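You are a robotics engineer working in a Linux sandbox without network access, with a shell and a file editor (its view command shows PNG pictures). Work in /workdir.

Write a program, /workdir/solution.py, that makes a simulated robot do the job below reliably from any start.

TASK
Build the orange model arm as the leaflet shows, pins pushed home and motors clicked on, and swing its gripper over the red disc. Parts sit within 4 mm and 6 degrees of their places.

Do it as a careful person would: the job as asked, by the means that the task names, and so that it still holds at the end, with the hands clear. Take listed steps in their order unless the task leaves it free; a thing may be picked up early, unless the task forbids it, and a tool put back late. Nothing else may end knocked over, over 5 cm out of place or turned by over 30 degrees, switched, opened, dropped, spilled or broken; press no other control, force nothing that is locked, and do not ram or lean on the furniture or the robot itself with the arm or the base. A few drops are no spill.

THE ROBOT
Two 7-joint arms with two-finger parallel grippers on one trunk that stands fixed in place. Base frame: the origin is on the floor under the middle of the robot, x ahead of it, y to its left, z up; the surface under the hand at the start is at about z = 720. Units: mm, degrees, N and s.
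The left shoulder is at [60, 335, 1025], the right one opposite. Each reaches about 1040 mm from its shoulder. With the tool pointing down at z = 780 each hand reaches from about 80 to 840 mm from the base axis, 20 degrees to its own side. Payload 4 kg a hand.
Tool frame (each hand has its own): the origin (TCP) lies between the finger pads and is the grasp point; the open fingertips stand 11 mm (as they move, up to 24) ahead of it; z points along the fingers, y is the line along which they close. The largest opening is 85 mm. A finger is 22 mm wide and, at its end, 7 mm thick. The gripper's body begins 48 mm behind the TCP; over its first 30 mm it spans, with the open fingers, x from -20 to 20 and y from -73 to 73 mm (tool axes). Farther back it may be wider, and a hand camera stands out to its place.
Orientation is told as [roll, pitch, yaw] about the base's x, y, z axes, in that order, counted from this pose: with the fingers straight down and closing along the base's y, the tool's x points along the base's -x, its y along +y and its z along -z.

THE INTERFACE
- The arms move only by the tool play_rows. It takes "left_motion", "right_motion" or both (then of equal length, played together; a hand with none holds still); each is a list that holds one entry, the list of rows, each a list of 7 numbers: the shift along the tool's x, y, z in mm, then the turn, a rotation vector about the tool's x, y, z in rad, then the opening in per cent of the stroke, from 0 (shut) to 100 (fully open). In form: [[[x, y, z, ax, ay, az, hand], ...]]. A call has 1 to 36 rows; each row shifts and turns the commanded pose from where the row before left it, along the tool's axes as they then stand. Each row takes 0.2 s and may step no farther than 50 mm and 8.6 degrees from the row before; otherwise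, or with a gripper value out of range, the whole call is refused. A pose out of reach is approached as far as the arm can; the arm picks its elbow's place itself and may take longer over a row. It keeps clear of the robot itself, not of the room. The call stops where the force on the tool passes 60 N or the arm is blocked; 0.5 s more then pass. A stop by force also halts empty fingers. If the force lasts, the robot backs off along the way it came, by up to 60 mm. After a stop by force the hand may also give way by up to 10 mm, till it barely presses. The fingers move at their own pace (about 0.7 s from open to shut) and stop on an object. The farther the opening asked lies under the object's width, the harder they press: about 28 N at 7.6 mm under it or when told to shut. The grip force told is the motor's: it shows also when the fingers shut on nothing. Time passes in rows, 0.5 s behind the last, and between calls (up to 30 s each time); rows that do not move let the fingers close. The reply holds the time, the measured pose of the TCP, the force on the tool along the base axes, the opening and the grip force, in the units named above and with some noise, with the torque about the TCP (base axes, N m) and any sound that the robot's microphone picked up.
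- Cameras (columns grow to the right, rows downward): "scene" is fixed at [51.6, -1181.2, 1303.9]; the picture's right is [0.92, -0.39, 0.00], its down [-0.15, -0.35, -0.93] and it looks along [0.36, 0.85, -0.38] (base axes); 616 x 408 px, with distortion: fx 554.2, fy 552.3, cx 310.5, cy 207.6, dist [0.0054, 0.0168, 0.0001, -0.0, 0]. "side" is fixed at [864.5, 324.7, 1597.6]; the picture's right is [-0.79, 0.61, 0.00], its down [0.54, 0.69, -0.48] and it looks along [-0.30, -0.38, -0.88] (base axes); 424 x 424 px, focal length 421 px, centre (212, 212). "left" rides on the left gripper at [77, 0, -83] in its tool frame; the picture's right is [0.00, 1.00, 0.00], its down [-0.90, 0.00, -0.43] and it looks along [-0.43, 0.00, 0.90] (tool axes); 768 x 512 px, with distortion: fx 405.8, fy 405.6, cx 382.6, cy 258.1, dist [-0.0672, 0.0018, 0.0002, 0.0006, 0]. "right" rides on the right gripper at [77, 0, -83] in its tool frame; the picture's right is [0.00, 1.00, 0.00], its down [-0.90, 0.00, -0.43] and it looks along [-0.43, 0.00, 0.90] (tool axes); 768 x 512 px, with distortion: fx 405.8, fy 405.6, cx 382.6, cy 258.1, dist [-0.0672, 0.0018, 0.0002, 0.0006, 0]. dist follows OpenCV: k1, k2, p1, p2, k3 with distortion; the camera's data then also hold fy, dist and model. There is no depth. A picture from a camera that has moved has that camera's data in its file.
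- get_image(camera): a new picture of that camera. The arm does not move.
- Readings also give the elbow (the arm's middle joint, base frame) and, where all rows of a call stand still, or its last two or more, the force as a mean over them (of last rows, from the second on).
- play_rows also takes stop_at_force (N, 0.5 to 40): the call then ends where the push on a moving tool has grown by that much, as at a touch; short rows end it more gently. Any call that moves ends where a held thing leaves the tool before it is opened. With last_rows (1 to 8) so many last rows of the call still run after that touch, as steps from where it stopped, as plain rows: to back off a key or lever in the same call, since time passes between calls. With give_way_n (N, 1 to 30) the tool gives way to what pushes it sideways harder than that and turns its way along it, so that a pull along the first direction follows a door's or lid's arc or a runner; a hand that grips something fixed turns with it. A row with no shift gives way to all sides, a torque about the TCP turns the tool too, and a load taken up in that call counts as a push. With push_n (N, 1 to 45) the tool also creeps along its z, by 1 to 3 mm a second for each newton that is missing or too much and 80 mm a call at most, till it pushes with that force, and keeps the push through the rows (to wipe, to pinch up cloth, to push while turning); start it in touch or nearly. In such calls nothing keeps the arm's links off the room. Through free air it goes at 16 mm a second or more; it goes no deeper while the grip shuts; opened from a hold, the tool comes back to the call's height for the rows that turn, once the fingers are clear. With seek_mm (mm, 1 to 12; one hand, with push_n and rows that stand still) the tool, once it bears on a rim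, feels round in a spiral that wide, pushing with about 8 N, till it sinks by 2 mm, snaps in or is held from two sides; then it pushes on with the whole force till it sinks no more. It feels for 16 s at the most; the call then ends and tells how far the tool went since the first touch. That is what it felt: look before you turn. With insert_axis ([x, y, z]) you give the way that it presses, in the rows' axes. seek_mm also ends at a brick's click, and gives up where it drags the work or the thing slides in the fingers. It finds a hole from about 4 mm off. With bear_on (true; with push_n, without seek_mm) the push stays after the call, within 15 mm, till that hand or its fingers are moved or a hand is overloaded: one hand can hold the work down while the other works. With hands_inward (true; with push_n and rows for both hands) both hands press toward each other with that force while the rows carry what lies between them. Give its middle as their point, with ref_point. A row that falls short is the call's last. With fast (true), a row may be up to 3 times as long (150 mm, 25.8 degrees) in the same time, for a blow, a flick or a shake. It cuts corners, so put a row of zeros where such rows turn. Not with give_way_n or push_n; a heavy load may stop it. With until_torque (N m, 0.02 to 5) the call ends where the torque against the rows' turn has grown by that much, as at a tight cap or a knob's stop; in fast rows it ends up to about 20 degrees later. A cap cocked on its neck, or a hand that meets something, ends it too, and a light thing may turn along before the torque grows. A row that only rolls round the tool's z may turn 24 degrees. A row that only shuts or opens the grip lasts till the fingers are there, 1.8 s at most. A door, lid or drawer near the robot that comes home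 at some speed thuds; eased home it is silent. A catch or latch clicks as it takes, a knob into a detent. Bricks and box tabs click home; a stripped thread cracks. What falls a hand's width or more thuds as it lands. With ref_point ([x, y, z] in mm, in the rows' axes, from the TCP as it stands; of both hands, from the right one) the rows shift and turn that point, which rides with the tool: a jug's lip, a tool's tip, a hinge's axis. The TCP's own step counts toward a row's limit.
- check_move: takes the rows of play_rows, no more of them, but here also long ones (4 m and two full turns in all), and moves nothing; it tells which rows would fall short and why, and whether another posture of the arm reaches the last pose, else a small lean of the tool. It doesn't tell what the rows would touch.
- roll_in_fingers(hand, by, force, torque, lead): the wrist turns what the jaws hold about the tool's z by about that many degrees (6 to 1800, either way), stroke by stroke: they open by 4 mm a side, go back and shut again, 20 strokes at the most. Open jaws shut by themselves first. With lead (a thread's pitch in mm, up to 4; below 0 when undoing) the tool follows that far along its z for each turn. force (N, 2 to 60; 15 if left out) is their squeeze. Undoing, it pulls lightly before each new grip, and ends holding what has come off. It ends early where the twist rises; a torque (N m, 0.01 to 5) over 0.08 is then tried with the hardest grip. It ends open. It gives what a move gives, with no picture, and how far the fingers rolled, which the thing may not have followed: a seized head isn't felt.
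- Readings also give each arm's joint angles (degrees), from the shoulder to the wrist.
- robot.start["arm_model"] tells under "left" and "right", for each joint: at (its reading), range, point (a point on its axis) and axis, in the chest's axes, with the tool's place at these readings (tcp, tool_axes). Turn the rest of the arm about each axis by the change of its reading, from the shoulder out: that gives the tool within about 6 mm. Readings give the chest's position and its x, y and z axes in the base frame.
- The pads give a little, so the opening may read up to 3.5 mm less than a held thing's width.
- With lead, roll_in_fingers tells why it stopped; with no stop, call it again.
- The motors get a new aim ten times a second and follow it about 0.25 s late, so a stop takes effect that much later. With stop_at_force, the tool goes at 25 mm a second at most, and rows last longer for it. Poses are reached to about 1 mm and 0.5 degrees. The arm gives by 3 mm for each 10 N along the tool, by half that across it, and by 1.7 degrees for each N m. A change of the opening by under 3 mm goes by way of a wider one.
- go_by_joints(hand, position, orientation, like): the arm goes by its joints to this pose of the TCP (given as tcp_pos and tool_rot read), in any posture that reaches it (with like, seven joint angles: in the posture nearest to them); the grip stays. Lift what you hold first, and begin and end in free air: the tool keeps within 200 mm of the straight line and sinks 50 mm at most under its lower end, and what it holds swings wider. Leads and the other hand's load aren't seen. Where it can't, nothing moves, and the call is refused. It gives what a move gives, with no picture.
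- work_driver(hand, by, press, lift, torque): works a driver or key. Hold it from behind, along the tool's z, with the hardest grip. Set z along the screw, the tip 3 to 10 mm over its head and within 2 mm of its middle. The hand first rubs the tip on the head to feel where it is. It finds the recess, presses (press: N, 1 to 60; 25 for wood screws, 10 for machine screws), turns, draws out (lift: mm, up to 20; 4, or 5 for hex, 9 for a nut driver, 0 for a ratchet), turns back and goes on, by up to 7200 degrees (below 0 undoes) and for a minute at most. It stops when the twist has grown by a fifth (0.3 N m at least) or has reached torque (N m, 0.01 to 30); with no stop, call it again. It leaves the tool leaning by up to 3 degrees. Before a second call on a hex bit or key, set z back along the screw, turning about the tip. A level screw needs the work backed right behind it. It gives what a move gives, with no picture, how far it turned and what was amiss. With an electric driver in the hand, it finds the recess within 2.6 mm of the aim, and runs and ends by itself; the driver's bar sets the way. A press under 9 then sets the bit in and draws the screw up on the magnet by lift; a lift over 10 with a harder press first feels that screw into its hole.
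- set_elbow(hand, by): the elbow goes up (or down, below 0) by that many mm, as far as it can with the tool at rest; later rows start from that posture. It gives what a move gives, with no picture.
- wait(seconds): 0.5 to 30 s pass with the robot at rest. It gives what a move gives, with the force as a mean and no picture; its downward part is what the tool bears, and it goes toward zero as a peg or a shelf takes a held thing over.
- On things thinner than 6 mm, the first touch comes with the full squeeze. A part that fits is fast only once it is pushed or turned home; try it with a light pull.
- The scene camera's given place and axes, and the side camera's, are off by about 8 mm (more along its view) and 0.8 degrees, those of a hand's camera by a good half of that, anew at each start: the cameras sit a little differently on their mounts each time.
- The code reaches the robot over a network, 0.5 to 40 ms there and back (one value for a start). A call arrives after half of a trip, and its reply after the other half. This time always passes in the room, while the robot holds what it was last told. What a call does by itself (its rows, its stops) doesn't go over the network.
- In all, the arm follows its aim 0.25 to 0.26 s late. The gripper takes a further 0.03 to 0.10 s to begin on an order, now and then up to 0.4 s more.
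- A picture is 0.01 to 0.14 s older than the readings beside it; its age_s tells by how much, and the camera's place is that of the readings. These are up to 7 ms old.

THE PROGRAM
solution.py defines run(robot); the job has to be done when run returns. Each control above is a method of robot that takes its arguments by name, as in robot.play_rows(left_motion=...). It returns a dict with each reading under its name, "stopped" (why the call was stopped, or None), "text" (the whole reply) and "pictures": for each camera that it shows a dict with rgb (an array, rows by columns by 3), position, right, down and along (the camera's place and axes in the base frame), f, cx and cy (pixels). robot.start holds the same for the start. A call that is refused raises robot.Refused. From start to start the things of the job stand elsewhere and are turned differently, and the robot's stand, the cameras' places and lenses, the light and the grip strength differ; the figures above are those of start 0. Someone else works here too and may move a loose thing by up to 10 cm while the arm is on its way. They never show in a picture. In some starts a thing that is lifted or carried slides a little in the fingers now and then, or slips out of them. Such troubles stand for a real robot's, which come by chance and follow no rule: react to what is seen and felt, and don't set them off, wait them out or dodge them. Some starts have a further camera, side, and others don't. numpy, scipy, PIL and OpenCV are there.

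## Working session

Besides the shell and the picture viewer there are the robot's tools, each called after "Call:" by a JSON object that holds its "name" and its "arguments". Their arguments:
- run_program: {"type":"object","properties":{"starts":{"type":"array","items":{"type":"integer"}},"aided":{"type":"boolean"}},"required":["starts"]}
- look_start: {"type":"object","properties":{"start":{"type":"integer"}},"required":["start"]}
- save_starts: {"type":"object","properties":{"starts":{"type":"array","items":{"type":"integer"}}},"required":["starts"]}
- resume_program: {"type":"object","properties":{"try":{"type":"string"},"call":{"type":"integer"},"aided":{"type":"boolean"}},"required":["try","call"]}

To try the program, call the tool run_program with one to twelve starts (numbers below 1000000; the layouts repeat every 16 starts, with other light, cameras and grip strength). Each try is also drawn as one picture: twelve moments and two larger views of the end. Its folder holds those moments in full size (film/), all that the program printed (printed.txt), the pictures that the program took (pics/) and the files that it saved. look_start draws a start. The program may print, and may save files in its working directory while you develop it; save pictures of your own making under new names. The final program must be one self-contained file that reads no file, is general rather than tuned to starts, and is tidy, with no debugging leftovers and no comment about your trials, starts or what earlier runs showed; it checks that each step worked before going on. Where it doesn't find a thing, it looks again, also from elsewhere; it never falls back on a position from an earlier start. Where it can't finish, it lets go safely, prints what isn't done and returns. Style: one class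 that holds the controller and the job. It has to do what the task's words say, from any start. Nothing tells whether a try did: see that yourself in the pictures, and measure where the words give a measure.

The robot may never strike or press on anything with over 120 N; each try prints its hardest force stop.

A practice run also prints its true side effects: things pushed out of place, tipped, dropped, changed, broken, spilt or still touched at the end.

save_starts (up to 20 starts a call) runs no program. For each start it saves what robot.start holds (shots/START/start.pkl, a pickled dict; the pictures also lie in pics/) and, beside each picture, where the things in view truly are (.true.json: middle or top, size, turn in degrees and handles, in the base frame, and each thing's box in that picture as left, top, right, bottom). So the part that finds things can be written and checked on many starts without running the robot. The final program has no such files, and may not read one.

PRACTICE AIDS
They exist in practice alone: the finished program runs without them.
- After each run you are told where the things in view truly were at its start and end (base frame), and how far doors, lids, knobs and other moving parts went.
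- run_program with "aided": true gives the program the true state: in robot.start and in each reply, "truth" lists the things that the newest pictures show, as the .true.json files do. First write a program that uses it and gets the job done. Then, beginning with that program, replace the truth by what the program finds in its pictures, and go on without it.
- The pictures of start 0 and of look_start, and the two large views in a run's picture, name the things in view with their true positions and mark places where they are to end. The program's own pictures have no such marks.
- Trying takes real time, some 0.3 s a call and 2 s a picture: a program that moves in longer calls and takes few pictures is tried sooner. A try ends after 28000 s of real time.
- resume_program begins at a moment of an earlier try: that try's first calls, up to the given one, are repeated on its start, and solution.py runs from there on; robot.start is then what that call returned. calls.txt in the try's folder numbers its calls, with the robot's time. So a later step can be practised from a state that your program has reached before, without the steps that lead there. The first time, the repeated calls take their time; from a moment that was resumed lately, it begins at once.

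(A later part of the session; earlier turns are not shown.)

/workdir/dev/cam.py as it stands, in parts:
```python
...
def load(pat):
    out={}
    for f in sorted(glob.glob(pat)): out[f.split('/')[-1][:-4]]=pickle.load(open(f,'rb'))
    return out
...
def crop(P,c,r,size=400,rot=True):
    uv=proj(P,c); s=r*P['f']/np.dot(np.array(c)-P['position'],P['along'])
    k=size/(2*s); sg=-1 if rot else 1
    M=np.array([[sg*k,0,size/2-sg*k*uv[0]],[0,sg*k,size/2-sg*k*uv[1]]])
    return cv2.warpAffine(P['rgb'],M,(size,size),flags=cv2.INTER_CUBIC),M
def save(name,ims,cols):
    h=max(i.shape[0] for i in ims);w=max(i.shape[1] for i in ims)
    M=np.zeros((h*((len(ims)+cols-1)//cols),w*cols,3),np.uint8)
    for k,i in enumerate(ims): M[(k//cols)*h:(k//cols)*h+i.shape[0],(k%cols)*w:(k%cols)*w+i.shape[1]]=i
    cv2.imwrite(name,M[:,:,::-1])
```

```bash
cd /workdir && cat dev/models.py dev/dims.json; cat dev/lib2.py; cat dev/fitlib.py; cat dev/cam.py
```

```text
import sys; sys.path.insert(0,'/workdir/src')
exec(open('/workdir/src/a_geometry.py').read()); exec(open('/workdir/src/c_vision.py').read())
import json,os
def plate(d):
    return shape([block((d.x0,d.x1),(-d.w,d.w),(0,d.t),'navy',d.b),drum(d.r1,(d.t,d.h1),'steel',d.b1),drum(d.r2,(d.t,d.h2),'steel',d.b2,at=(d.L,0))],
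      [mark(circle(d.rs,d.t+.5,(x,y)),Z) for x in(d.x0+d.e,d.x1-d.e) for y in(-d.w+d.e,d.w-d.e)])
def stand(d):
    S=[block((-d.la,d.la),(-d.lb,d.lb),(0,d.lh),'steel'),block((d.tx-d.ta,d.tx+d.ta),(-d.tb,d.tb),(0,d.th),'steel'),
       block((d.la,d.tx-d.ta),(-d.bw,d.bw),(0,d.bh),'steel'),block((d.cx-d.cw,d.cx+d.cw),(d.bw,d.ry0),(0,d.ch),'steel'),
       block((d.rx-d.rw,d.rx+d.rw),(d.ry0,d.ry1),(0,d.rh),'steel')]
    S+=[block((d.rx+s*35+t*d.g-d.gw,d.rx+s*35+t*d.g+d.gw),(d.ry0,d.ry1),(d.rh,d.gh),'steel') for s in(-1,1) for t in(-1,1)]
    return shape(S,[window((-d.sa,d.sa),(-d.sb,d.sb),d.lh),window((d.tx-d.ua,d.tx+d.ua),(-d.ub,d.ub),d.th)])
def pedestal(d): return shape([drum(d.r,(0,d.h),'black',d.b),drum(d.r1,(d.h,d.h1),'steel',d.b1)])
def post(d): return shape([drum(d.r,(0,d.h),'steel',.5),drum(d.r1,(d.h,d.h1),'steel',.5),drum(d.r2,(d.h1,d.h2),'steel',d.b2)])
def cradle(d): return shape([drum(d.r,(0,d.h),'steel',d.b)],[mark(circle(d.r1,d.h),Z)])
def disc(d): return shape([drum(d.r,(d.h0,d.h),'red',d.b,.5),drum(d.r0,(0,d.h0),'red')])
def motor(d): return shape([drum(d.r,(0,d.h),'steel',.5),drum(d.r1,(d.h,d.h1),'black',d.b)])
bmotor=motor
def pin(d): return shape([drum(d.r,(-d.h,0),'black',d.b,d.b0),drum(d.r1,(0,d.h1),'steel',d.b1)])
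def turret(d):
    return shape([drum(d.r,(0,d.h),'orange',.5),slab(arched((d.x0,d.x1),(d.h,d.h1),d.b),(-d.w,d.w),'orange'),
      block((d.tx,-24),(-d.tw,d.tw),(d.tz0,d.tz1),'orange',d.tb),drum(d.sr,(d.tz1,d.sh),'steel',1,at=(d.sx,0))],
      [window((d.cx-d.sa,d.cx+d.sa),(-d.sb,d.sb),d.h1),bore(d.pr,d.cx,d.pz,d.w)])
def lower(d):
    S=[];M=[]
    ball=unit([v for v in itertools.product((-1,0,1),repeat=3) if any(v)])*d.b
    def piece(prof): return solid((np.array([(x,y,z) for x,z in prof for y in(-d.w+d.b,d.w-d.b)])[:,None]+ball).reshape(-1,3),'orange',False)
    a=d.a-d.b
    S.append(piece([(d.o-a,-d.k),(d.o+a,-d.k),(-d.o-a,d.k),(-d.o+a,d.k)]))
    for s in(1,-1):
        S.append(piece([(s*d.o+t*a,-s*z) for t in(-1,1) for z in(d.k,d.h-d.b)]))
        S.append(block((s*d.o-d.ta,s*d.o+d.ta),(-d.tb,d.tb),sorted((-s*(d.h-2),-s*(d.L1 if s>0 else d.L2))),'orange',d.tbv))
        M.append(bore(d.pr,s*d.o,-s*(d.p1 if s>0 else d.p2),d.tb))
    return shape(S,M)
def forearm(d):
    return shape([slab(arched((-d.a,d.a),(0,d.h),d.b,d.b0),(-d.w,d.w),'orange'),block((d.cx,-d.a+2),(-d.cw,d.cw),(d.cz0,d.cz1),'steel',d.cb),
      block((d.a-3,d.L-d.ea+3),(-d.bw,d.bw),(d.bz0,d.bz1),'orange',d.bb),block((d.L-d.ea,d.L+d.ea),(-d.eb,d.eb),(d.ez0,d.ez1),'orange',d.ebv),
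      drum(d.sr,(d.h,d.sh),'steel',1),drum(d.gr,(d.bz1,d.gh),'steel',1,at=(d.g1,0)),drum(d.gr,(d.bz1,d.gh),'steel',1,at=(d.g2,0))],
      [window((d.L-d.sa,d.L+d.sa),(-d.sb,d.sb),d.ez1),bore(d.pr,0,d.pz,d.w)])
def gripper(d):
    return shape([block((-d.a,d.a),(-d.b,d.b),(d.z2,d.h),'white',d.bv),block((-d.sa,d.sa),(-d.sb,d.sb),(d.z1,d.z2+1),'white',d.sbv)]+
      [slab([(s*d.f0,0),(s*d.f1,0),(s*d.f2,d.z1),(s*d.f0,d.z1)],(-d.fw,d.fw),'black') for s in(-1,1)])
def conduit(d):
    S=[drum(d.r,(0,d.h),'black',.5,at=(s*d.L,0)) for s in(-1,1)]
    a=np.linspace(0,np.pi,11); path=np.r_[[[d.L,0,d.h]],np.c_[d.L*np.cos(a),0*a,d.z0+d.e*np.sin(a)],[[-d.L,0,d.h]]]
    tg=unit(np.gradient(path,axis=0)); rings=[apply(pose(p)@aligned(Z,t),circle(d.t)) for p,t in zip(path,tg)]
    return shape(S+[solid(np.vstack(rings[k:k+2]),'black',False) for k in range(len(rings)-1)])
DIM=dict(
 plate=dict(x0=-54,x1=200,w=60.5,t=8,b=.8,r1=10,h1=28,b1=1.5,r2=6,h2=22,b2=1.5,L=147,rs=3.8,e=9),
 stand=dict(la=22,lb=19,lh=26,tx=90,ta=19,tb=19,th=70,bw=11,bh=5,cx=47,cw=7,ch=4,ry0=90,ry1=118,rx=47,rw=45,rh=16,g=7,gw=2,gh=20,sa=10.5,sb=8,ua=11,ub=11),
 pedestal=dict(r=29,h=26,b=1.5,r1=8,h1=46,b1=1.5),post=dict(r=15,h=16,r1=9.5,h1=59,r2=5,h2=69,b2=1.5),
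 cradle=dict(r=23,h=19.5,b=1,r1=17),disc=dict(r=29,h0=5,h=19,b=1,r0=16),motor=dict(r=12,h=11,r1=11.5,h1=30,b=2),bmotor=dict(r=12,h=11,r1=11.5,h1=30,b=2),
 pin=dict(r=11,h=17,b=.5,b0=1.5,r1=4,h1=31,b1=2),
 turret=dict(r=29,h=22,x0=-15,x1=23,h1=56,b=6,w=16,tx=-46,tw=12,tz0=10,tz1=22,tb=1.2,sr=4,sh=30,sx=-33,cx=4,sa=10.5,sb=7.5,pr=4.6,pz=43),
 lower=dict(w=14,b=2,a=16,o=7,k=28,h=40,ta=10,tb=7,L1=63.5,L2=63.5,tbv=1.2,pr=4.6,p1=53,p2=53),
 forearm=dict(a=19,h=37,b=6,b0=3,w=16,cx=-54,cw=14,cz0=3,cz1=19,cb=2,L=161,ea=15,eb=15,bw=12,bz0=3,bz1=25,bb=2,ez0=0,ez1=27,ebv=.5,sr=4,sh=45,gr=2.5,gh=32,g1=39,g2=117,sa=10,sb=10,pr=4.6,pz=12),
 gripper=dict(a=14,b=13,z2=62,h=80,bv=1.5,sa=10,sb=9,z1=20,sbv=1.2,f0=2,f1=5,f2=8,fw=4),
 conduit=dict(r=9,h=12,L=39,z0=22,e=18,t=5.5))
if os.path.exists('/workdir/dev/dims.json'):
    for k,v in json.load(open('/workdir/dev/dims.json')).items(): DIM[k].update({a:b for a,b in v.items() if a in DIM[k]})
def build(n,**kw): return globals()[n](SimpleNamespace(**{**DIM[n],**kw}))
{"plate": {"x0": -54.95, "x1": 195.72, "w": 60.26, "t": 10.1, "b": 1.86, "r1": 9.9, "h1": 29.77, "b1": 2.85, "r2": 5.94, "h2": 23.58, "b2": 2.24, "L": 145.32, "rs": 3.8, "e": 10.29}, "stand": {"la": 21.98, "lb": 18.01, "lh": 23.78, "tx": 94.97, "ta": 17.94, "tb": 17.04, "th": 67.96, "bw": 11.74, "bh": 3.35, "cx": 50.08, "cw": 7.74, "ch": 3.47, "ry0": 102.15, "ry1": 131.3, "rx": 50.08, "rw": 46.84, "rh": 13.61, "g": 6.75, "gw": 2, "gh": 18.56, "sa": 11.0, "sb": 7.99, "ua": 11.17, "ub": 10.18}, "pedestal": {"r": 28.85, "h": 23.25, "b": 0.1, "r1": 7.91, "h1": 46.55, "b1": 3.19}, "post": {"r": 14.93, "h": 15.61, "r1": 8.91, "h1": 60.0, "r2": 4.98, "h2": 68.87, "b2": 1.7}, "cradle": {"r": 22.68, "h": 19.71, "b": 0.34, "r1": 17.55}, "disc": {"r": 29.06, "h0": 6.7, "h": 18.43, "b": 0.25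, "r0": 16}, "motor": {"r": 11.94, "h": 11.12, "r1": 11.88, "h1": 30.24, "b": 2.47}, "bmotor": {"r": 11.81, "h": 11.33, "r1": 11.84, "h1": 30.17, "b": 1.84}, "pin": {"r": 10.86, "h": 16.67, "b": 1.1, "b0": 1.92, "r1": 3.98, "h1": 31.45, "b1": 2.26}, "turret": {"r": 28.91, "h": 23.87, "x0": -14.71, "x1": 22.89, "h1": 55.61, "b": 5.14, "w": 15.86, "tx": -45.9, "tw": 14.01, "tz0": 12.23, "tz1": 23.64, "tb": 1.7, "sr": 4.71, "sh": 29.95, "sx": -32.46, "cx": 4.09, "sa": 10.44, "sb": 7.51, "pr": 4.93, "pz": 43.05}, "lower": {"w": 13.67, "b": 3.27, "a": 16.21, "o": 7.08, "k": 23.71, "h": 37.55, "ta": 10.26, "tb": 6.49, "L1": 63.61, "L2": 63.36, "tbv": 1.0, "pr": 5.08, "p1": 50.59, "p2": 50.35}, "forearm": {"a": 19.87, "h": 35.85, "b": 6.92, "b0": 3.41, "w": 15.77, "cx": -58.18, "cw": 14.35, "cz0": 0.65, "cz1": 16.63, "cb": 2.45, "L": 155.3, "ea": 16.66, "eb": 15.74, "bw": 12.25, "bz0": 6.06, "bz1": 25.53, "bb": 2.28, "ez0": 0.45, "ez1": 25.89, "ebv": 0.01, "sr": 4.81, "sh": 44.52, "gr": 3, "gh": 32.94, "g1": 39.9, "g2": 118.19, "sa": 10.65, "sb": 9.63, "pr": 4.77, "pz": 13.43}, "gripper": {"a": 13.98, "b": 12.94, "z2": 63.12, "h": 80.21, "bv": 1.57, "sa": 10.07, "sb": 8.99, "z1": 22.44, "sbv": 1.21, "f0": 2.11, "f1": 4.83, "f2": 8.92, "fw": 4.81}, "conduit": {"r": 8.75, "h": 12.57, "L": 38.98, "z0": 20.24, "e": 20.38, "t": 5.39}}
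import pickle,time
class Dev:
    def __init__(s,robot):
        s.r=robot; s.last=robot.start; s.n=0; s.g={h:100. for h in SIDE}
        s.arm={h:measure_arm(robot.start,h) for h in SIDE} if 'arm_model' in robot.start else None
        s.aim={h:s.tool(h) for h in SIDE}
    def tool(s,h): return from_angles(s.last[h+'_tcp_pos'],s.last[h+'_tool_rot'])
    def show(s,tag,h):
        L=s.last
        extra=[l for l in L['text'].split('\n') if not any(l.startswith(k) for k in('time','left_','right_','chest')) and 'joints allow' not in l]
        e=s.tool(h)[:3,3]-s.aim[h][:3,3]
        print(f"{L['time']:.0f} {tag} {h[0]}",L[h+'_tcp_pos'],L[h+'_tool_rot'],'e',e.round(1).tolist(),'F',np.round(L.get(h+'_mean force',L[h+'_force']),1).tolist(),'M',L[h+'_moment'],'w',L[h+'_grip_width'],L[h+'_gripper_force'],extra or '')
    def play(s,h,poses,g=None,hold=0,tag='play',**kw):
        g=s.g[h] if g is None else g; s.g[h]=g
        poses=list(poses); poses=poses+[poses[-1] if poses else s.aim[h]]*hold
        for i in range(0,len(poses),36):
            P=[s.aim[h]]+poses[i:i+36]
            rows=[[float(x) for x in to_step(inverse(a)@b)]+[g] for a,b in zip(P,P[1:])]
            s.last=s.r.play_rows(**{h+'_motion':[rows]},**kw); s.aim[h]=P[-1]
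            if s.last['stopped'] or 'out of reach' in s.last['text'] or 'push_n' in kw or 'give_way_n' in kw:
                s.show(tag,h); s.aim[h]=s.tool(h); return s.last
        if tag: s.show(tag,h)
        return s.last
    def line(s,h,T,step=35,ang=7,long_way=False):
        d,a=apart(s.aim[h],T); a=360-a if long_way else a
        n=int(max(1,np.ceil(d/step),np.ceil(a*1.15/ang))); return list(between(s.aim[h],T,n,long_way))
    def move(s,h,T,step=35,ang=7,tag='move',**kw): return s.play(h,s.line(h,T,step,ang),tag=tag,**kw)
    def travel(s,h,T,z=None,**kw):
        """lift to z, cross (right way round), lower"""
        if z is not None:
            A=s.aim[h].copy()
            if A[2,3]<z-1: A[2,3]=z; s.move(h,A,tag='')
        B=T.copy(); B[2,3]=max(B[2,3],z or 0)
        best=None
        for lw in(False,True):
            P=s.line(h,B,long_way=lw); q=postures(s.arm[h],[s.aim[h]]+P); j=q.joints[:,6,6]
            sc=np.abs(np.diff(j)).max()
            if best is None or (sc<60 and best[0]>60): best=(sc,P)
        s.play(h,best[1]+(list(between(B,T,int(np.ceil((B[2,3]-T[2,3])/25)))) if B[2,3]>T[2,3]+.1 else []),tag='travel',**kw)
        q=postures(s.arm[h],s.aim[h]); k=np.abs(q.joints[0]-s.last[h+'_joint angles']).max(1).argmin()
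        print('     q',s.last[h+'_joint angles'],'swivel',np.degrees(SWIVELS[k]).round(),'err',np.abs(q.joints[0,k]-s.last[h+'_joint angles']).max().round(),'room',q.room[0,k].round())
    def go(s,h,T):
        q=postures(s.arm[h],T); k=(np.minimum(q.room[0],25)-.3*np.abs(np.degrees(SWIVELS)-20)).argmax()
        s.last=s.r.go_by_joints(hand=h,position=[float(x) for x in T[:3,3]],orientation=[float(x) for x in to_angles(T)],like=[float(x) for x in q.joints[0,k]])
        s.aim[h]=T; s.show(f'go room {q.room[0,k]:.0f} dq {np.abs(q.joints[0,k]-s.last[h+"_joint angles"]).max():.0f}',h)
    def wait(s,h,t=.5,tag='wait'): s.last=s.r.wait(seconds=t); tag and s.show(tag,h)
    def pic(s,cam,name=None):
        L=s.r.get_image(camera=cam)
        P=dict(L['pictures'][cam]); P['last']={k:v for k,v in s.last.items() if k not in('pictures',)}; P['cam']=cam
        pickle.dump(P,open(f'{name or "p%03d"%s.n}.pkl','wb')); s.n+=1
        return P
    def lookpose(s,h,eye,target):
        a=unit(np.array(target,float)-eye); c=[pose(eye)@aligned(Z,a)@turn(Z,r)@inverse(CAMERA) for r in range(0,360,15)]
        q=postures(s.arm[h],c); sc=np.minimum(q.room[:,4:10].max(1),20)+np.array([T[2,3]+-310*T[2,2] for T in c])*.02
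        return c[sc.argmax()]
    def fine(s,h,T,n=4,tol=.35):
        for k in range(n):
            e=T[:3,3]-s.tool(h)[:3,3]
            if np.linalg.norm(e)<tol: break
            s.play(h,[shift(*e*.8)@s.aim[h]],hold=1,tag='')
        print('     fine',k,(s.tool(h)[:3,3]-T[:3,3]).round(1))
    def pick(s,h,T,w,z=900):
        s.g[h]=min(100,(w+22)/.85)
        s.travel(h,T@shift(z=-50),z=z)
        s.move(h,T,step=12,tag=''); s.fine(h,T); s.play(h,[],g=0,hold=1,tag='shut'); G=s.tool(h)
        s.move(h,shift(z=40)@s.aim[h],step=12,hold=2,tag='lift'); return G
    def put(s,h,T,depth,w,way=-Z,force=12,z=900,name=None,push=20):
        A=shift(*(-way*(depth+8)))@T
        s.travel(h,A,z=z); B=shift(*(-way*(depth+2)))@T; s.move(h,B,step=2,tag=''); s.fine(h,B)
        if name: s.pic(h,name)
        s.move(h,shift(*(way*(depth+8)))@s.aim[h],step=2,stop_at_force=force,tag='in'); print('     short by',((T[:3,3]-s.tool(h)[:3,3])).round(1))
        if push: s.move(h,shift(*(way*10))@s.aim[h],step=1,stop_at_force=push,tag='push'); print('     short by',((T[:3,3]-s.tool(h)[:3,3])).round(1))
    def release(s,h,w,back=60):
        s.aim[h]=s.aim[h]; s.play(h,[],g=min(100,(w+16)/.85),hold=1,tag='open'); s.move(h,s.aim[h]@shift(z=-back),step=20,tag='')
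def tip(w): return min(24,11+np.sqrt(57.15**2-(w/2-4.9)**2)-43)
Z0=719.5; PL=shift(575.1,10.1,Z0)@turn(Z,-90)
def down(x,y,z,yaw,pitch=0): return from_angles((x,y,z),(0,pitch,yaw))
from models import *
import cam
from scipy.spatial import cKDTree
def finger_screen(w=85):
    return shape([block((-13,13),sorted((s*(w/2-1),s*(w/2+35))),(-60,13),'black') for s in(-1,1)])
FS=finger_screen()
def views(pat):
    V={}
    for k,P in cam.load(pat).items():
        v=make_view(P); v.hand=P['cam']; v.name=k; v.rgb=P['rgb']; v.last=P['last']
        v.tool=pose(P['last'][v.hand+'_tcp_pos'],Rotation.from_euler('xyz',P['last'][v.hand+'_tool_rot'],degrees=True).as_matrix()@np.diag([-1,1,-1]))
        v.screens=[(FS,v.tool,1.0)]; V[k]=v
    return V
def solve(V,items,mount,free_mount=False,reaches=(8,5,3,2,2),verbose=True,nuis=False):
    """items: dict key->ns(name,T,sig,views,free(list of dims),others)"""
    for reach in reaches:
        for v in V.values(): v.camera=v.told@mount[v.hand]@from_step(getattr(v,'nu',np.zeros(6)))
        col={};n=12
        for k,it in items.items(): col[k]=n; n+=6+len(it.free)
        vcol={vn:n+6*i for i,vn in enumerate(sorted({vn for it in items.values() for vn in it.views}))} if nuis else {}; n+=6*len(vcol)
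        info=np.zeros(n); info[:12]=np.tile(1/np.array([8,8,8,.03,.03,.03])**2,2) if free_mount else 1e12
        rows=[];off=[];w=[];tag=[]; pull=np.zeros(n)
        for vn,c in vcol.items(): info[c:c+6]=1/np.array([.15,.15,.15,.001,.001,.001])**2*3; pull[c:c+6]=-getattr(V[vn],'nu',np.zeros(6))
        for k,it in items.items():
            f=build(it.name); c=col[k]; info[c:c+6]=1/np.array(it.sig)**2; info[c+6:c+6+len(it.free)]=getattr(it,'damp',3.)
            alt=[build(it.name,**{p:DIM[it.name][p]+.3}) for p in it.free]
            for vn in it.views:
                v=V[vn]; l=trace(v,f,it.T,getattr(it,'others',()))
                if len(l.uv)<5: continue
                e=edge_equations(v,l,reach); J=np.zeros((len(l.uv),n)); J[:,c:c+6]=e.by_shape
                h=0 if v.hand=='left' else 6; J[:,h:h+6]=e.by_camera
                if nuis: J[:,vcol[vn]:vcol[vn]+6]=e.by_camera
                eye=inverse(l.C)[:3,3]
                def dist(g):
                    o=outline(g,eye,.25); uv=pixels(v,apply(l.C,o.points)); t=unit(pixels(v,apply(l.C,o.points+.1*o.along))-uv)
                    dd,i=cKDTree(np.c_[uv,o.owner*50]).query(np.c_[l.uv,l.owner*50]); nn=np.c_[-t[i,1],t[i,0]]; cs=np.sum(nn*l.normal,1)
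                    return np.where((dd<2.5)&(abs(cs)>.8),np.sum((uv[i]-l.uv)*nn,1)*np.sign(cs),0)
                for j,g in enumerate(alt): J[:,c+6+j]=dist(g)/.3
                rows.append(J);off.append(e.offset);w.append(e.weight);tag+=[(k,vn)]*len(J)
        J=np.vstack(rows);off=np.concatenate(off);w=np.concatenate(w)
        st,N=robust_step(J,off,w,np.diag(info),pull,reach/2.5)
        for vn,c in vcol.items(): V[vn].nu=getattr(V[vn],'nu',np.zeros(6))+st[c:c+6]
        for h,o in(('left',0),('right',6)): mount[h]=mount[h]@from_step(st[o:o+6])
        for k,it in items.items():
            c=col[k]; it.T=it.T@from_step(st[c:c+6])
            for j,p in enumerate(it.free): DIM[it.name][p]=round(DIM[it.name][p]+float(np.clip(st[c+6+j],-2,2)),2)
    for v in V.values(): v.camera=v.told@mount[v.hand]@from_step(getattr(v,'nu',np.zeros(6)))
    r=off-J@st; tag=np.array(tag); sd=np.sqrt(np.diag(np.linalg.inv(N)))
    if verbose:
        if free_mount:
            for h in mount: s=to_step(mount[h]); print(h,s[:3].round(2),np.degrees(s[3:]).round(2))
        for k,it in items.items():
            m=tag[:,0]==k
            print(k,it.T[:3,3].round(2),Rotation.from_matrix(it.T[:3,:3]).as_euler('xyz',degrees=True).round(2),'med',np.median(abs(r[m&(w>.5)])).round(2),'inl',np.mean(abs(r[m&(w>.1)])<.8).round(2),{p:DIM[it.name][p] for p in it.free})
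    return r,tag,w
def overlay(v,forms,c,r,size=400):
    uv=pixels(v,apply(inverse(v.camera),c)); s=r*v.focal[0]/apply(inverse(v.camera),c)[2]; k=size/(2*s)
    M=np.array([[-k,0,size/2+k*uv[0]],[0,-k,size/2+k*uv[1]]])
    im=cv2.warpAffine(v.rgb,M,(size,size),flags=cv2.INTER_CUBIC)
    for f,T in forms:
        l=trace(v,f,T,spacing=2.5)
        for p,rim in zip(l.uv@M[:,:2].T+M[:,2],l.rim): cv2.circle(im,tuple(int(round(x*8)) for x in p),7,(0,255,0) if rim else (0,255,255),-1,cv2.LINE_AA,3)
    return im
def savedims(): json.dump(DIM,open('/workdir/dev/dims.json','w'))
import numpy as np, pickle, glob, cv2
from scipy.spatial.transform import Rotation as Rot
def load(pat):
    out={}
    for f in sorted(glob.glob(pat)): out[f.split('/')[-1][:-4]]=pickle.load(open(f,'rb'))
    return out
def camR(P): return Rot.from_matrix(np.array([P['right'],P['down'],P['along']]).T).as_matrix()
def proj(P,X,d=np.zeros(6)):
    R=camR(P); c=P['position']+R@d[:3]; R=R@Rot.from_rotvec(d[3:]).as_matrix()
    Y=(np.asarray(X,float)-c)@R; x=Y[...,0]/Y[...,2]; y=Y[...,1]/Y[...,2]
    k1,k2,p1,p2,k3=P.get('dist',np.zeros(5)); r=x*x+y*y; k=1+r*(k1+r*(k2+r*k3))
    return np.stack([P['f']*(x*k+2*p1*x*y+p2*(r+2*x*x))+P['cx'],P.get('fy',P['f'])*(y*k+p1*(r+2*y*y)+2*p2*x*y)+P['cy']],-1)
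def crop(P,c,r,size=400,rot=True):
    uv=proj(P,c); s=r*P['f']/np.dot(np.array(c)-P['position'],P['along'])
    k=size/(2*s); sg=-1 if rot else 1
    M=np.array([[sg*k,0,size/2-sg*k*uv[0]],[0,sg*k,size/2-sg*k*uv[1]]])
    return cv2.warpAffine(P['rgb'],M,(size,size),flags=cv2.INTER_CUBIC),M
def save(name,ims,cols):
    h=max(i.shape[0] for i in ims);w=max(i.shape[1] for i in ims)
    M=np.zeros((h*((len(ims)+cols-1)//cols),w*cols,3),np.uint8)
    for k,i in enumerate(ims): M[(k//cols)*h:(k//cols)*h+i.shape[0],(k%cols)*w:(k%cols)*w+i.shape[1]]=i
    cv2.imwrite(name,M[:,:,::-1])
```

View /workdir/start0/pics/000_scene.png

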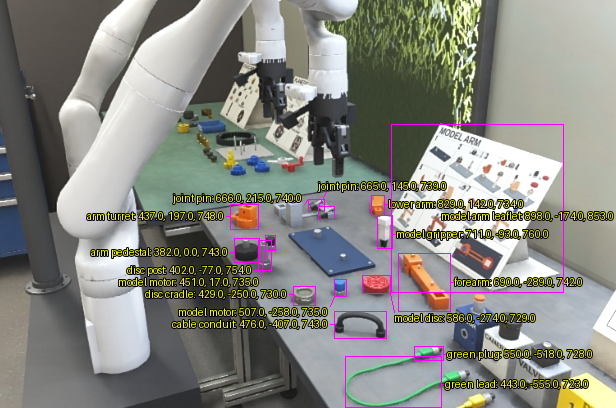

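View /workdir/runs/002_start0/pics/003_right.png

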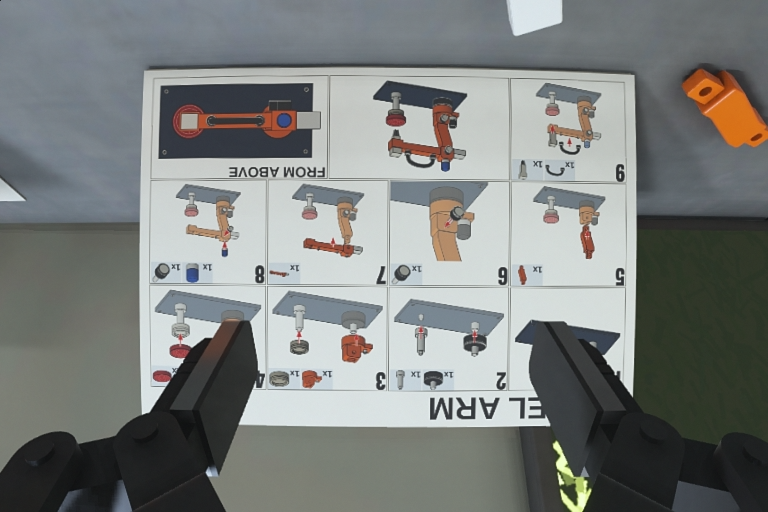

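```bash
cd /workdir && sed -n '/^def run/,$p' solution.py; ls runs/007_start0 runs/007_start0/pics v; tail -30 runs/007_start0/printed.txt | cut -c1-220; cat shots/0/pics/000_side.true.json | head -c 5000
```

```text
def run(robot):
    d=Dev(robot); L,R='left','right'
    park={L:down(420,330,980,70),R:down(420,-380,980,-70)}
    d.travel(R,park[R])
    G=d.pick(L,down(381.3,-.5,Z0+24,90),58); dz=G[2,3]-Z0
    d.put(L,down(575.1,10.1,Z0+10+dz,90),20,58,name='ped'); d.release(L,58); d.travel(L,park[L],z=900)
    G=d.pick(R,down(401.7,-76.9,Z0+55,-90),18); dz=G[2,3]-Z0
    d.put(R,down(575.1,-134.9,Z0+10+dz,-90),14,18,name='post'); d.release(R,18); d.travel(R,park[R],z=900)
    T0=shift(442.05,189.97,Z0)@turn(Z,-50.5)
    G=d.pick(L,T0@down(4,0,56,180),32); H=inverse(T0)@G
    d.put(L,PL@shift(z=34)@H,22,32,name='turret'); d.release(L,32); d.travel(L,park[L],z=900)
    G=d.pick(R,down(428.6,-250.3,Z0+25,-90),46); dz=G[2,3]-Z0
    d.put(R,down(575.1,-134.9,Z0+70+dz,-90),9,46,name='cradle'); d.release(R,46); d.travel(R,park[R],z=900)
    G=d.pick(L,down(449.7,17,Z0+34,90),24); dz=G[2,3]-Z0
    d.put(L,down(575.1,43,Z0+58+dz,90),7,24,name='motor'); d.release(L,24); d.travel(L,park[L],z=900)
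    G=d.pick(R,down(585.9,-274.2,Z0+27,-90),58); dz=G[2,3]-Z0
    d.put(R,down(575.1,-134.9,Z0+83+dz,-90),7,58,name='disc'); d.release(R,58); d.travel(R,park[R],z=900)
    d.travel(L,down(480,0,880,0,-25)); d.wait(L,1); d.pic(L,'all')
runs/007_start0:
all.pkl
calls.txt
cradle.pkl
disc.pkl
film
film.png
motor.pkl
ped.pkl
pics
post.pkl
printed.txt
solution.py
turret.pkl

runs/007_start0/pics:
000_left.json
000_left.png
000_right.json
000_right.png
000_scene.json
000_scene.png
000_side.json
000_side.png
017_left.json
017_left.png
045_right.json
045_right.png
072_left.json
072_left.png
099_right.json
099_right.png
122_left.json
122_left.png
147_right.json
147_right.png
158_left.json
158_left.png

v:
a.png
b.png
c.png
d.png
139 shut l [449.8, 17.0, 753.8] [0.0, -0.2, 89.9] e [-0.4, 0.1, 1.1] F [-0.1, -0.1, -0.1] M [0.02, 0.0, 0.02] w 23.5 28.2 
140 lift l [449.9, 16.7, 794.1] [0.1, -0.2, 89.9] e [-0.3, -0.2, 1.4] F [-0.3, 0.2, 0.2] M [-0.02, -0.04, 0.0] w 23.5 27.4 
144 travel l [574.4, 42.3, 826.0] [0.0, -0.2, 89.9] e [-0.7, -0.7, -0.8] F [-0.6, -0.2, 0.5] M [0.03, 0.04, 0.01] w 23.5 27.4 
     q [18.5, 51.8, -21.7, 70.8, 19.6, 61.0, 47.9] swivel 15.0 err 3.0 room 53.0
     fine 3 [ 0.5  0.1 -0.3]
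151 in l [576.3, 42.5, 811.9] [0.0, -0.1, 89.9] e [0.5, -1.1, 6.5] F [-2.0, 1.8, 9.8] M [0.02, 0.12, -0.02] w 23.5 27.6 ['heard: snap']
     short by [-1.2  0.5 -0.1]
154 push l [576.5, 42.5, 811.8] [-0.1, 0.1, 89.9] e [0.7, -1.1, 16.4] F [-7.1, 4.6, 24.8] M [0.02, 0.29, -0.1] w 23.5 27.8 
     short by [-1.4  0.5  0. ]
155 open l [576.8, 42.7, 811.0] [-0.1, 0.0, 89.9] e [1.0, -0.9, 15.6] F [0.1, 0.2, 0.4] M [0.01, 0.0, -0.02] w 40.5 0.1 
160 travel l [419.0, 328.4, 981.7] [-0.3, -0.1, 70.2] e [-1.0, -1.6, 1.7] F [-0.1, 0.5, 0.6] M [0.03, -0.02, 0.02] w 40.5 0.1 
     q [-26.3, 13.5, -32.1, 106.1, 8.0, 62.4, 101.1] swivel 7.0 err 3.0 room 15.0
163 travel r [585.3, -273.8, 796.1] [-0.4, 0.0, -90.0] e [-0.6, 0.4, -0.4] F [-0.8, 0.1, 0.4] M [-0.02, 0.0, -0.02] w 80.2 0.0 
     q [-11.0, 49.8, -30.0, 86.6, 29.0, 51.9, 61.6] swivel 22.0 err 1.0 room 46.0
     fine 3 [-0.7  0.3 -0.2]
170 shut r [585.2, -274.0, 746.5] [-0.3, -0.1, -90.0] e [-0.7, 0.8, 0.5] F [-0.0, -0.0, 0.2] M [-0.01, 0.0, 0.0] w 57.9 28.3 
171 lift r [586.7, -274.2, 786.2] [-0.3, -0.1, -90.0] e [0.8, 0.6, 0.2] F [-0.0, -0.0, -0.4] M [0.0, 0.02, 0.03] w 57.9 27.9 
175 travel r [572.9, -135.3, 846.2] [0.0, 0.0, -89.9] e [-2.2, -0.4, 1.7] F [0.2, -0.2, -0.6] M [-0.04, -0.02, 0.03] w 57.9 27.8 
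     q [3.8, 47.5, -31.3, 80.0, 26.3, 59.8, 50.0] swivel 22.0 err 1.0 room 49.0
     fine 3 [ 0.1 -0.5  0. ]
182 in r [575.2, -135.0, 830.2] [0.0, 0.0, -90.0] e [-0.2, 0.3, 7.8] F [-0.4, 0.4, 0.4] M [-0.04, 0.02, -0.01] w 57.9 27.9 ["stopped in row 8 (right hand): the force on the tool changed by as much as was asked; the comma
     short by [-0.1  0.1 -0.7]
185 push r [575.6, -134.7, 830.0] [0.3, 0.1, -90.0] e [0.4, 0.3, 9.8] F [-2.5, -1.2, 16.4] M [-0.07, 0.14, -0.02] w 57.9 27.9 
     short by [-0.5 -0.2 -0.5]
187 open r [575.3, -134.9, 830.2] [0.3, 0.1, -90.0] e [0.1, 0.1, 10.0] F [0.2, 0.0, 0.2] M [-0.03, 0.02, 0.01] w 74.5 0.1 
191 travel r [421.4, -379.1, 982.0] [0.3, 0.0, -70.3] e [1.4, 0.9, 2.0] F [0.6, -0.7, 0.9] M [-0.01, -0.01, -0.03] w 74.8 0.1 
     q [-43.3, 16.6, -44.7, 104.9, 12.9, 63.4, 103.8] swivel 15.0 err 4.0 room 18.0
194 travel l [479.8, -2.0, 882.1] [0.0, -25.2, 0.3] e [-0.2, -2.0, 2.1] F [-0.4, -0.4, 0.2] M [0.0, 0.0, -0.03] w 40.5 0.1 
     q [28.5, 35.2, -30.4, 103.0, 57.8, 44.7, 85.3] swivel 15.0 err 4.0 room 36.0
196 wait l [479.9, -1.4, 882.2] [-0.1, -25.2, 0.3] e [-0.1, -1.4, 2.2] F [0.3, 0.1, 0.2] M [0.0, -0.03, -0.01] w 40.5 0.1 
{"time_s": 0.0, "things": [{"name": "disc post", "centre": [402.0, -77.0, 754.0], "size": [30.0, 30.0, 69.0], "yaw": -27.0, "tilt": 0, "foot_top_z": [720.0, 789.0], "box": [254, 152, 267, 175]}, {"name": "disc cradle", "centre": [429.0, -250.0, 730.0], "size": [46.0, 46.0, 20.0], "yaw": 20.0, "tilt": 0, "foot_top_z": [720.0, 739.0], "box": [201, 120, 219, 138]}, {"name": "model disc", "centre": [586.0, -274.0, 729.0], "size": [58.0, 58.0, 19.0], "yaw": -32.0, "tilt": 0, "foot_top_z": [720.0, 739.0], "box": [143, 141, 166, 162]}, {"name": "arm pedestal", "centre": [382.0, 0.0, 743.0], "size": [58.0, 58.0, 46.0],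 "yaw": -17.0, "tilt": 0, "foot_top_z": [720.0, 766.0], "box": [275, 171, 299, 196]}, {"name": "arm turret", "centre": [437.0, 197.0, 748.0], "size": [75.0, 58.0, 56.0], "yaw": -50.0, "tilt": 0, "foot_top_z": [720.0, 776.0], "box": [311, 240, 347, 270]}, {"name": "lower arm", "centre": [829.0, 142.0, 734.0], "size": [46.0, 28.0, 127.0], "yaw": 159.0, "tilt": 90, "foot_top_z": [720.0, 748.0], "box": [159, 313, 177, 382]}, {"name": "joint pin", "centre": [666.0, 215.0, 740.0], "size": [22.0, 22.0, 48.0], "yaw": -90.0, "tilt": 115, "foot_top_z": [720.0, 760.0], "box": [246, 316, 267, 333]}, {"name": "forearm", "centre": [690.0, -289.0, 742.0], "size": [230.0, 32.0, 45.0], "yaw": -104.0, "tilt": 0, "foot_top_z": [720.0, 765.0], "box": [95, 129, 136, 209]}, {"name": "joint pin", "centre": [665.0, 145.0, 739.0], "size": [22.0, 22.0, 48.0], "yaw": -90.0, "tilt": 114, "foot_top_z": [720.0, 759.0], "box": [225, 289, 245, 305]}, {"name": "model gripper", "centre": [711.0, -93.0, 760.0], "size": [28.0, 26.0, 80.0], "yaw": 111.0, "tilt": 0, "foot_top_z": [720.0, 800.0], "box": [140, 209, 158, 234]}, {"name": "cable conduit", "centre": [476.0, -407.0, 743.0], "size": [96.0, 18.0, 46.0], "yaw": -37.0, "tilt": 0, "foot_top_z": [720.0, 766.0], "box": [144, 91, 179, 106]}, {"name": "model motor", "centre": [451.0, 17.0, 735.0], "size": [24.0, 24.0, 30.0], "yaw": 142.0, "tilt": 0, "foot_top_z": [720.0, 750.0], "box": [265, 196, 277, 210]}, {"name": "model motor", "centre": [507.0, -258.0, 735.0], "size": [24.0, 24.0, 30.0], "yaw": -147.0, "tilt": 0, "foot_top_z": [720.0, 750.0], "box": [179, 133, 189, 147]}, {"name": "green plug", "centre": [550.0, -518.0, 728.0], "size": [16.0, 16.0, 56.0], "yaw": -90.0, "tilt": 90, "foot_top_z": [720.0, 736.0], "box": [108, 84, 126, 95]}, {"name": "green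 lead", "centre": [443.0, -555.0, 723.0], "corners": [[390.0, -524.0, 722.0], [388.0, -581.0, 722.0], [524.0, -592.0, 728.0], [524.0, -518.0, 728.0]], "top_z": 728.0, "box": [112, 53, 165, 85]}, {"name": "model arm leaflet", "centre": [898.0, -174.0, 853.0], "size": [420.0, 193.0, 265.0], "yaw": -90.0, "tilt": 0, "foot_top_z": [720.0, 985.0], "box": [0, 146, 150, 356]}]}
```

```bash
cd /workdir && python3 -c "
import cv2
im=cv2.imread('runs/002_start0/pics/003_right.png')[60:400,135:645][::-1,::-1]
cv2.imwrite('v/a.png',cv2.resize(im,None,fx=3,fy=3,interpolation=cv2.INTER_CUBIC))
"; ls runs/002_start0/pics runs/003_start0/pics runs/004_start0/pics | grep -v json | tr '\n' ' '; ls runs/005_start0/*.pkl | xargs -n1 basename | tr '\n' ' '; cat dev/t7.py
```

```text
runs/002_start0/pics: 000_left.png 000_right.png 000_scene.png 000_side.png 003_right.png 006_right.png 008_right.png 010_right.png 013_right.png 015_right.png 017_right.png 020_right.png 022_right.png 024_right.png 027_right.png 029_right.png 031_right.png  runs/003_start0/pics: 000_left.png 000_right.png 000_scene.png 000_side.png 006_left.png 008_left.png 010_left.png 013_left.png 015_left.png 018_left.png 020_left.png 022_left.png 027_left.png 029_left.png 032_left.png 037_left.png 039_left.png 041_left.png 044_left.png 046_left.png 048_left.png 051_left.png 053_left.png 058_left.png 060_left.png 063_left.png 065_left.png 067_left.png 070_left.png 072_left.png 075_left.png 080_left.png 082_left.png 084_left.png 087_left.png 089_left.png 091_left.png 093_left.png 096_left.png 100_left.png 102_left.png 105_left.png 107_left.png 109_left.png 112_left.png 114_left.png 119_left.png 121_left.png 123_left.png 126_left.png 128_left.png 130_left.png 137_right.png 139_right.png 141_right.png 144_right.png 146_right.png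 151_right.png 153_right.png 155_right.png 157_right.png 160_right.png 164_right.png 166_right.png 169_right.png 171_right.png 173_right.png 178_right.png 180_right.png 182_right.png 185_right.png 187_right.png 189_right.png 194_right.png 196_right.png 198_right.png 200_right.png 202_right.png 204_right.png 209_right.png 211_right.png 213_right.png 215_right.png 218_right.png 222_right.png 224_right.png 226_right.png 228_right.png 231_right.png 235_right.png 237_right.png 239_right.png 241_right.png 244_right.png 246_right.png  runs/004_start0/pics: 000_left.png 000_right.png 000_scene.png 000_side.png cond_right_2.pkl cond_right_3.pkl cond_right_4.pkl cradle_right_0.pkl cradle_right_2.pkl disc_right_0.pkl disc_right_1.pkl disc_right_2.pkl disc_right_3.pkl foreA_right_1.pkl foreA_right_2.pkl foreA_right_3.pkl foreB_right_1.pkl foreB_right_2.pkl foreB_right_3.pkl fore_right_1.pkl fore_right_2.pkl fore_right_3.pkl fore_right_4.pkl fore_right_5.pkl grip_right_1.pkl grip_right_2.pkl grip_right_3.pkl lower_left_0.pkl lower_left_1.pkl lower_left_2.pkl lower_left_4.pkl ped_left_0.pkl ped_left_1.pkl ped_left_2.pkl ped_left_3.pkl ped_left_4.pkl pins_left_1.pkl pins_left_2.pkl pins_left_3.pkl pins_left_5.pkl pins_left_6.pkl pins_left_7.pkl plate_left_0.pkl plate_left_1.pkl plate_left_3.pkl plate_left_4.pkl plate_left_5.pkl plate_left_7.pkl post_right_1.pkl post_right_2.pkl sock_left_0.pkl sock_left_1.pkl sock_left_2.pkl sock_left_3.pkl sock_left_4.pkl sock_left_5.pkl sock_left_6.pkl stud_left_0.pkl stud_left_1.pkl stud_left_2.pkl turret_left_0.pkl turret_left_2.pkl turret_left_3.pkl turret_left_4.pkl turret_left_5.pkl from fitlib import *
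import pickle,time
np.set_printoptions(suppress=True,linewidth=150)
V=views('/workdir/runs/005_start0/*.pkl')
mount,Tp=pickle.load(open('cal.pkl','rb')); items=pickle.load(open('items.pkl','rb'))
for v in V.values(): v.camera=v.told@mount[v.hand]
DIM['forearm'].update(gr=3,g1=38,g2=116,gh=33,sa=11,sb=10,cx=-58,ea=17,eb=16,L=155.5,w=16,ebv=.01,pr=5,sr=5)
DIM['stand'].update(rh=12,gh=16,ry0=101,ry1=131,sa=11.5,sb=8)
DIM['lower'].update(tbv=1.,tb=6.5,ta=10); DIM['cradle'].update(b=.8); DIM['pedestal'].update(h=24,b=1.2)
DIM['plate'].update(x0=-55,x1=195,w=60,t=10,L=145,e=10,h1=30,h2=24,r1=10,r2=6,b=1,b1=2,b2=1.5)
items['plate']=SimpleNamespace(name='plate',T=Tp,sig=[10,10,3,1e-4,1e-4,.1],views=[k for k,v in V.items() if inside(v,pixels(v,apply(inverse(v.camera),[575,-60,728])),-100)],free=[],others=[(build(m),o.T) for m,o in items.items() if m in('pedestal','post','stand','motor','gripper')])
items['plate'].T=pose(Tp[:3,3],turn(Z,-90)[:3,:3])
free={k:it.free for k,it in items.items()}
for k,it in items.items():
    it.free=[]
    it.sig[1 if k=='lower' else 2]=2
solve(V,items,mount,True,(3,2,2),True,True)
print([k for k,v in V.items() if hasattr(v,'nu') and np.abs(v.nu[3:]).max()>.002])
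for k,it in items.items():
    if k=='plate': it.free=list(DIM[k])
    else: it.free=[p for p in free[k] if p not in('ebv','tbv','gr')]; it.sig[1 if k=='lower' else 2]=.001
    z=items['plate'].T[2,3]
    if k not in('pin','lower','plate'): it.T[2,3]=z
    it.views=sorted(it.views,key=lambda n:np.linalg.norm(V[n].camera[:3,3]-apply(it.T,build(k).middle)))[:8]
    solve(V,{k:it},mount,False,(5,4,3,2,2) if k in('stand','forearm') else (3,2,2,2))
savedims(); pickle.dump(items,open('items2.pkl','wb')); pickle.dump((mount,items['plate'].T),open('cal.pkl','wb'))
ims=[]
for n,k,c,r in (('stand','sock_left_0',[560,230,745],35),('stand','pins_left_6',[670,180,740],60),('forearm','foreA_right_1',[670,-372,745],40),('forearm','foreB_right_3',[700,-245,745],45)):
    ims.append(overlay(V[k],[(build(n),items[n].T)],np.array(c),r,400))
cam.save('/workdir/v/a.png',ims,4)
```

View /workdir/v/a.png

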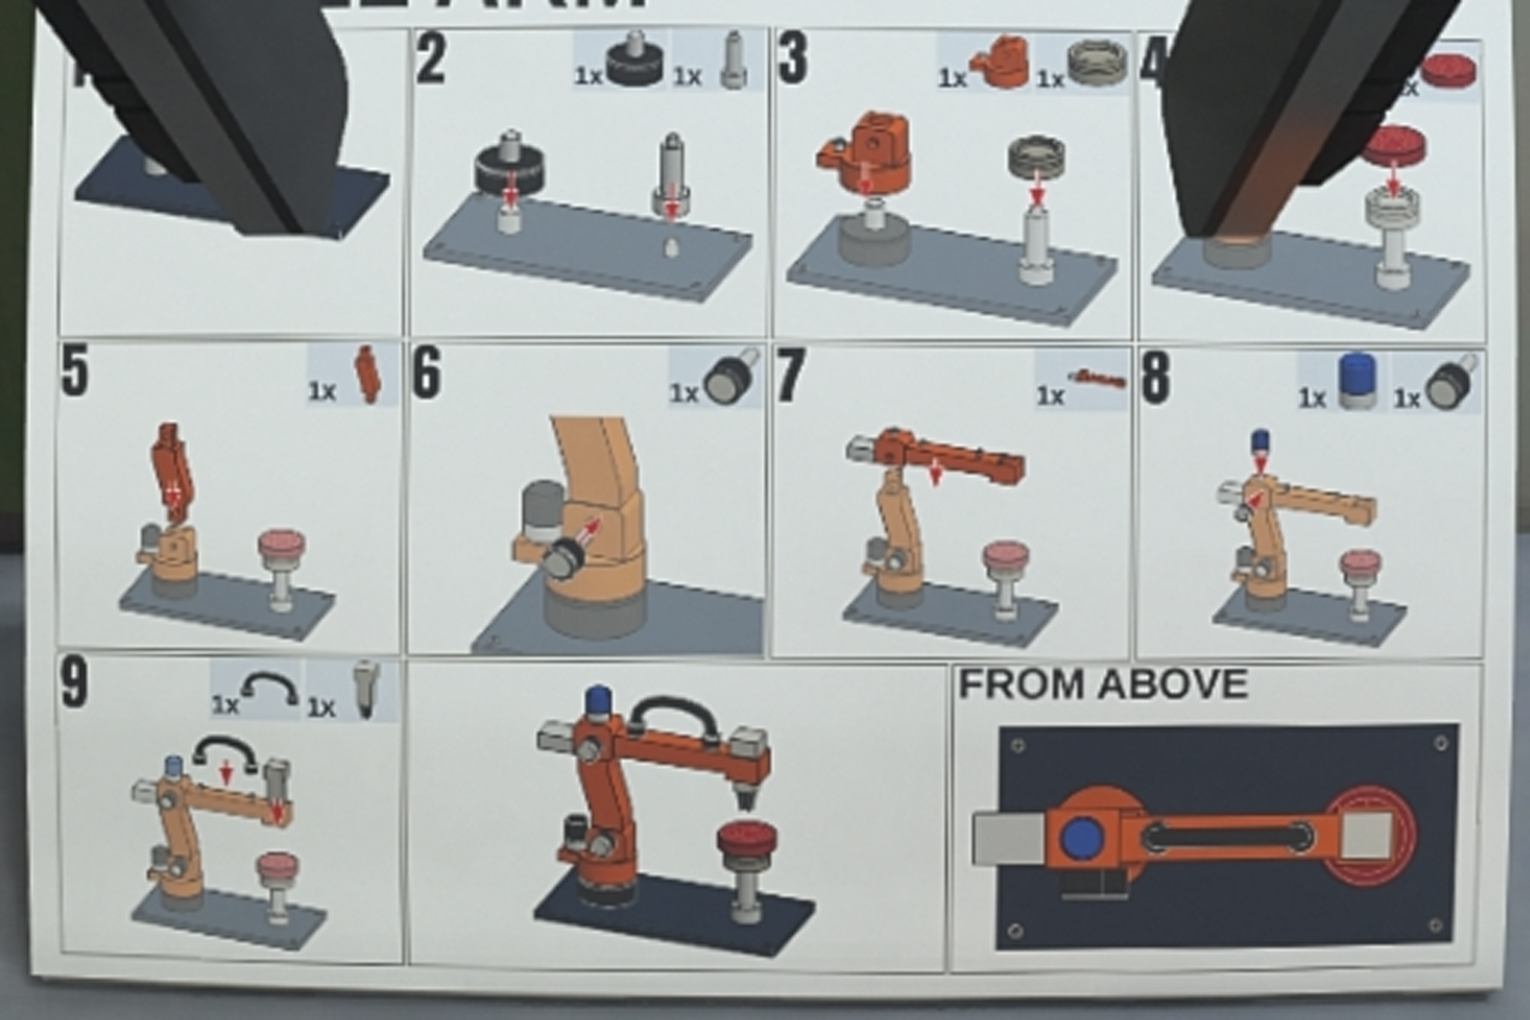

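```bash
cd /workdir/dev && python3 -c "
import cam,numpy as np,pickle
V=cam.load('/workdir/runs/005_start0/pins_left_*.pkl'); V.update(cam.load('/workdir/runs/005_start0/lower_left_*.pkl'))
ims=[cam.crop(V[k],c,r,500)[0] for k,c,r in (('pins_left_1',[640,180,740],110),('pins_left_5',[670,180,740],70),('pins_left_6',[670,180,740],70),('pins_left_7',[670,180,740],70),('lower_left_1',[829,142,734],80))]
P=pickle.load(open('/workdir/runs/007_start0/all.pkl','rb')); ims.append(cam.crop(P,[575,-30,770],150,500)[0])
cam.save('/workdir/v/a.png',ims,3)
"
```

```text
(no output)
```

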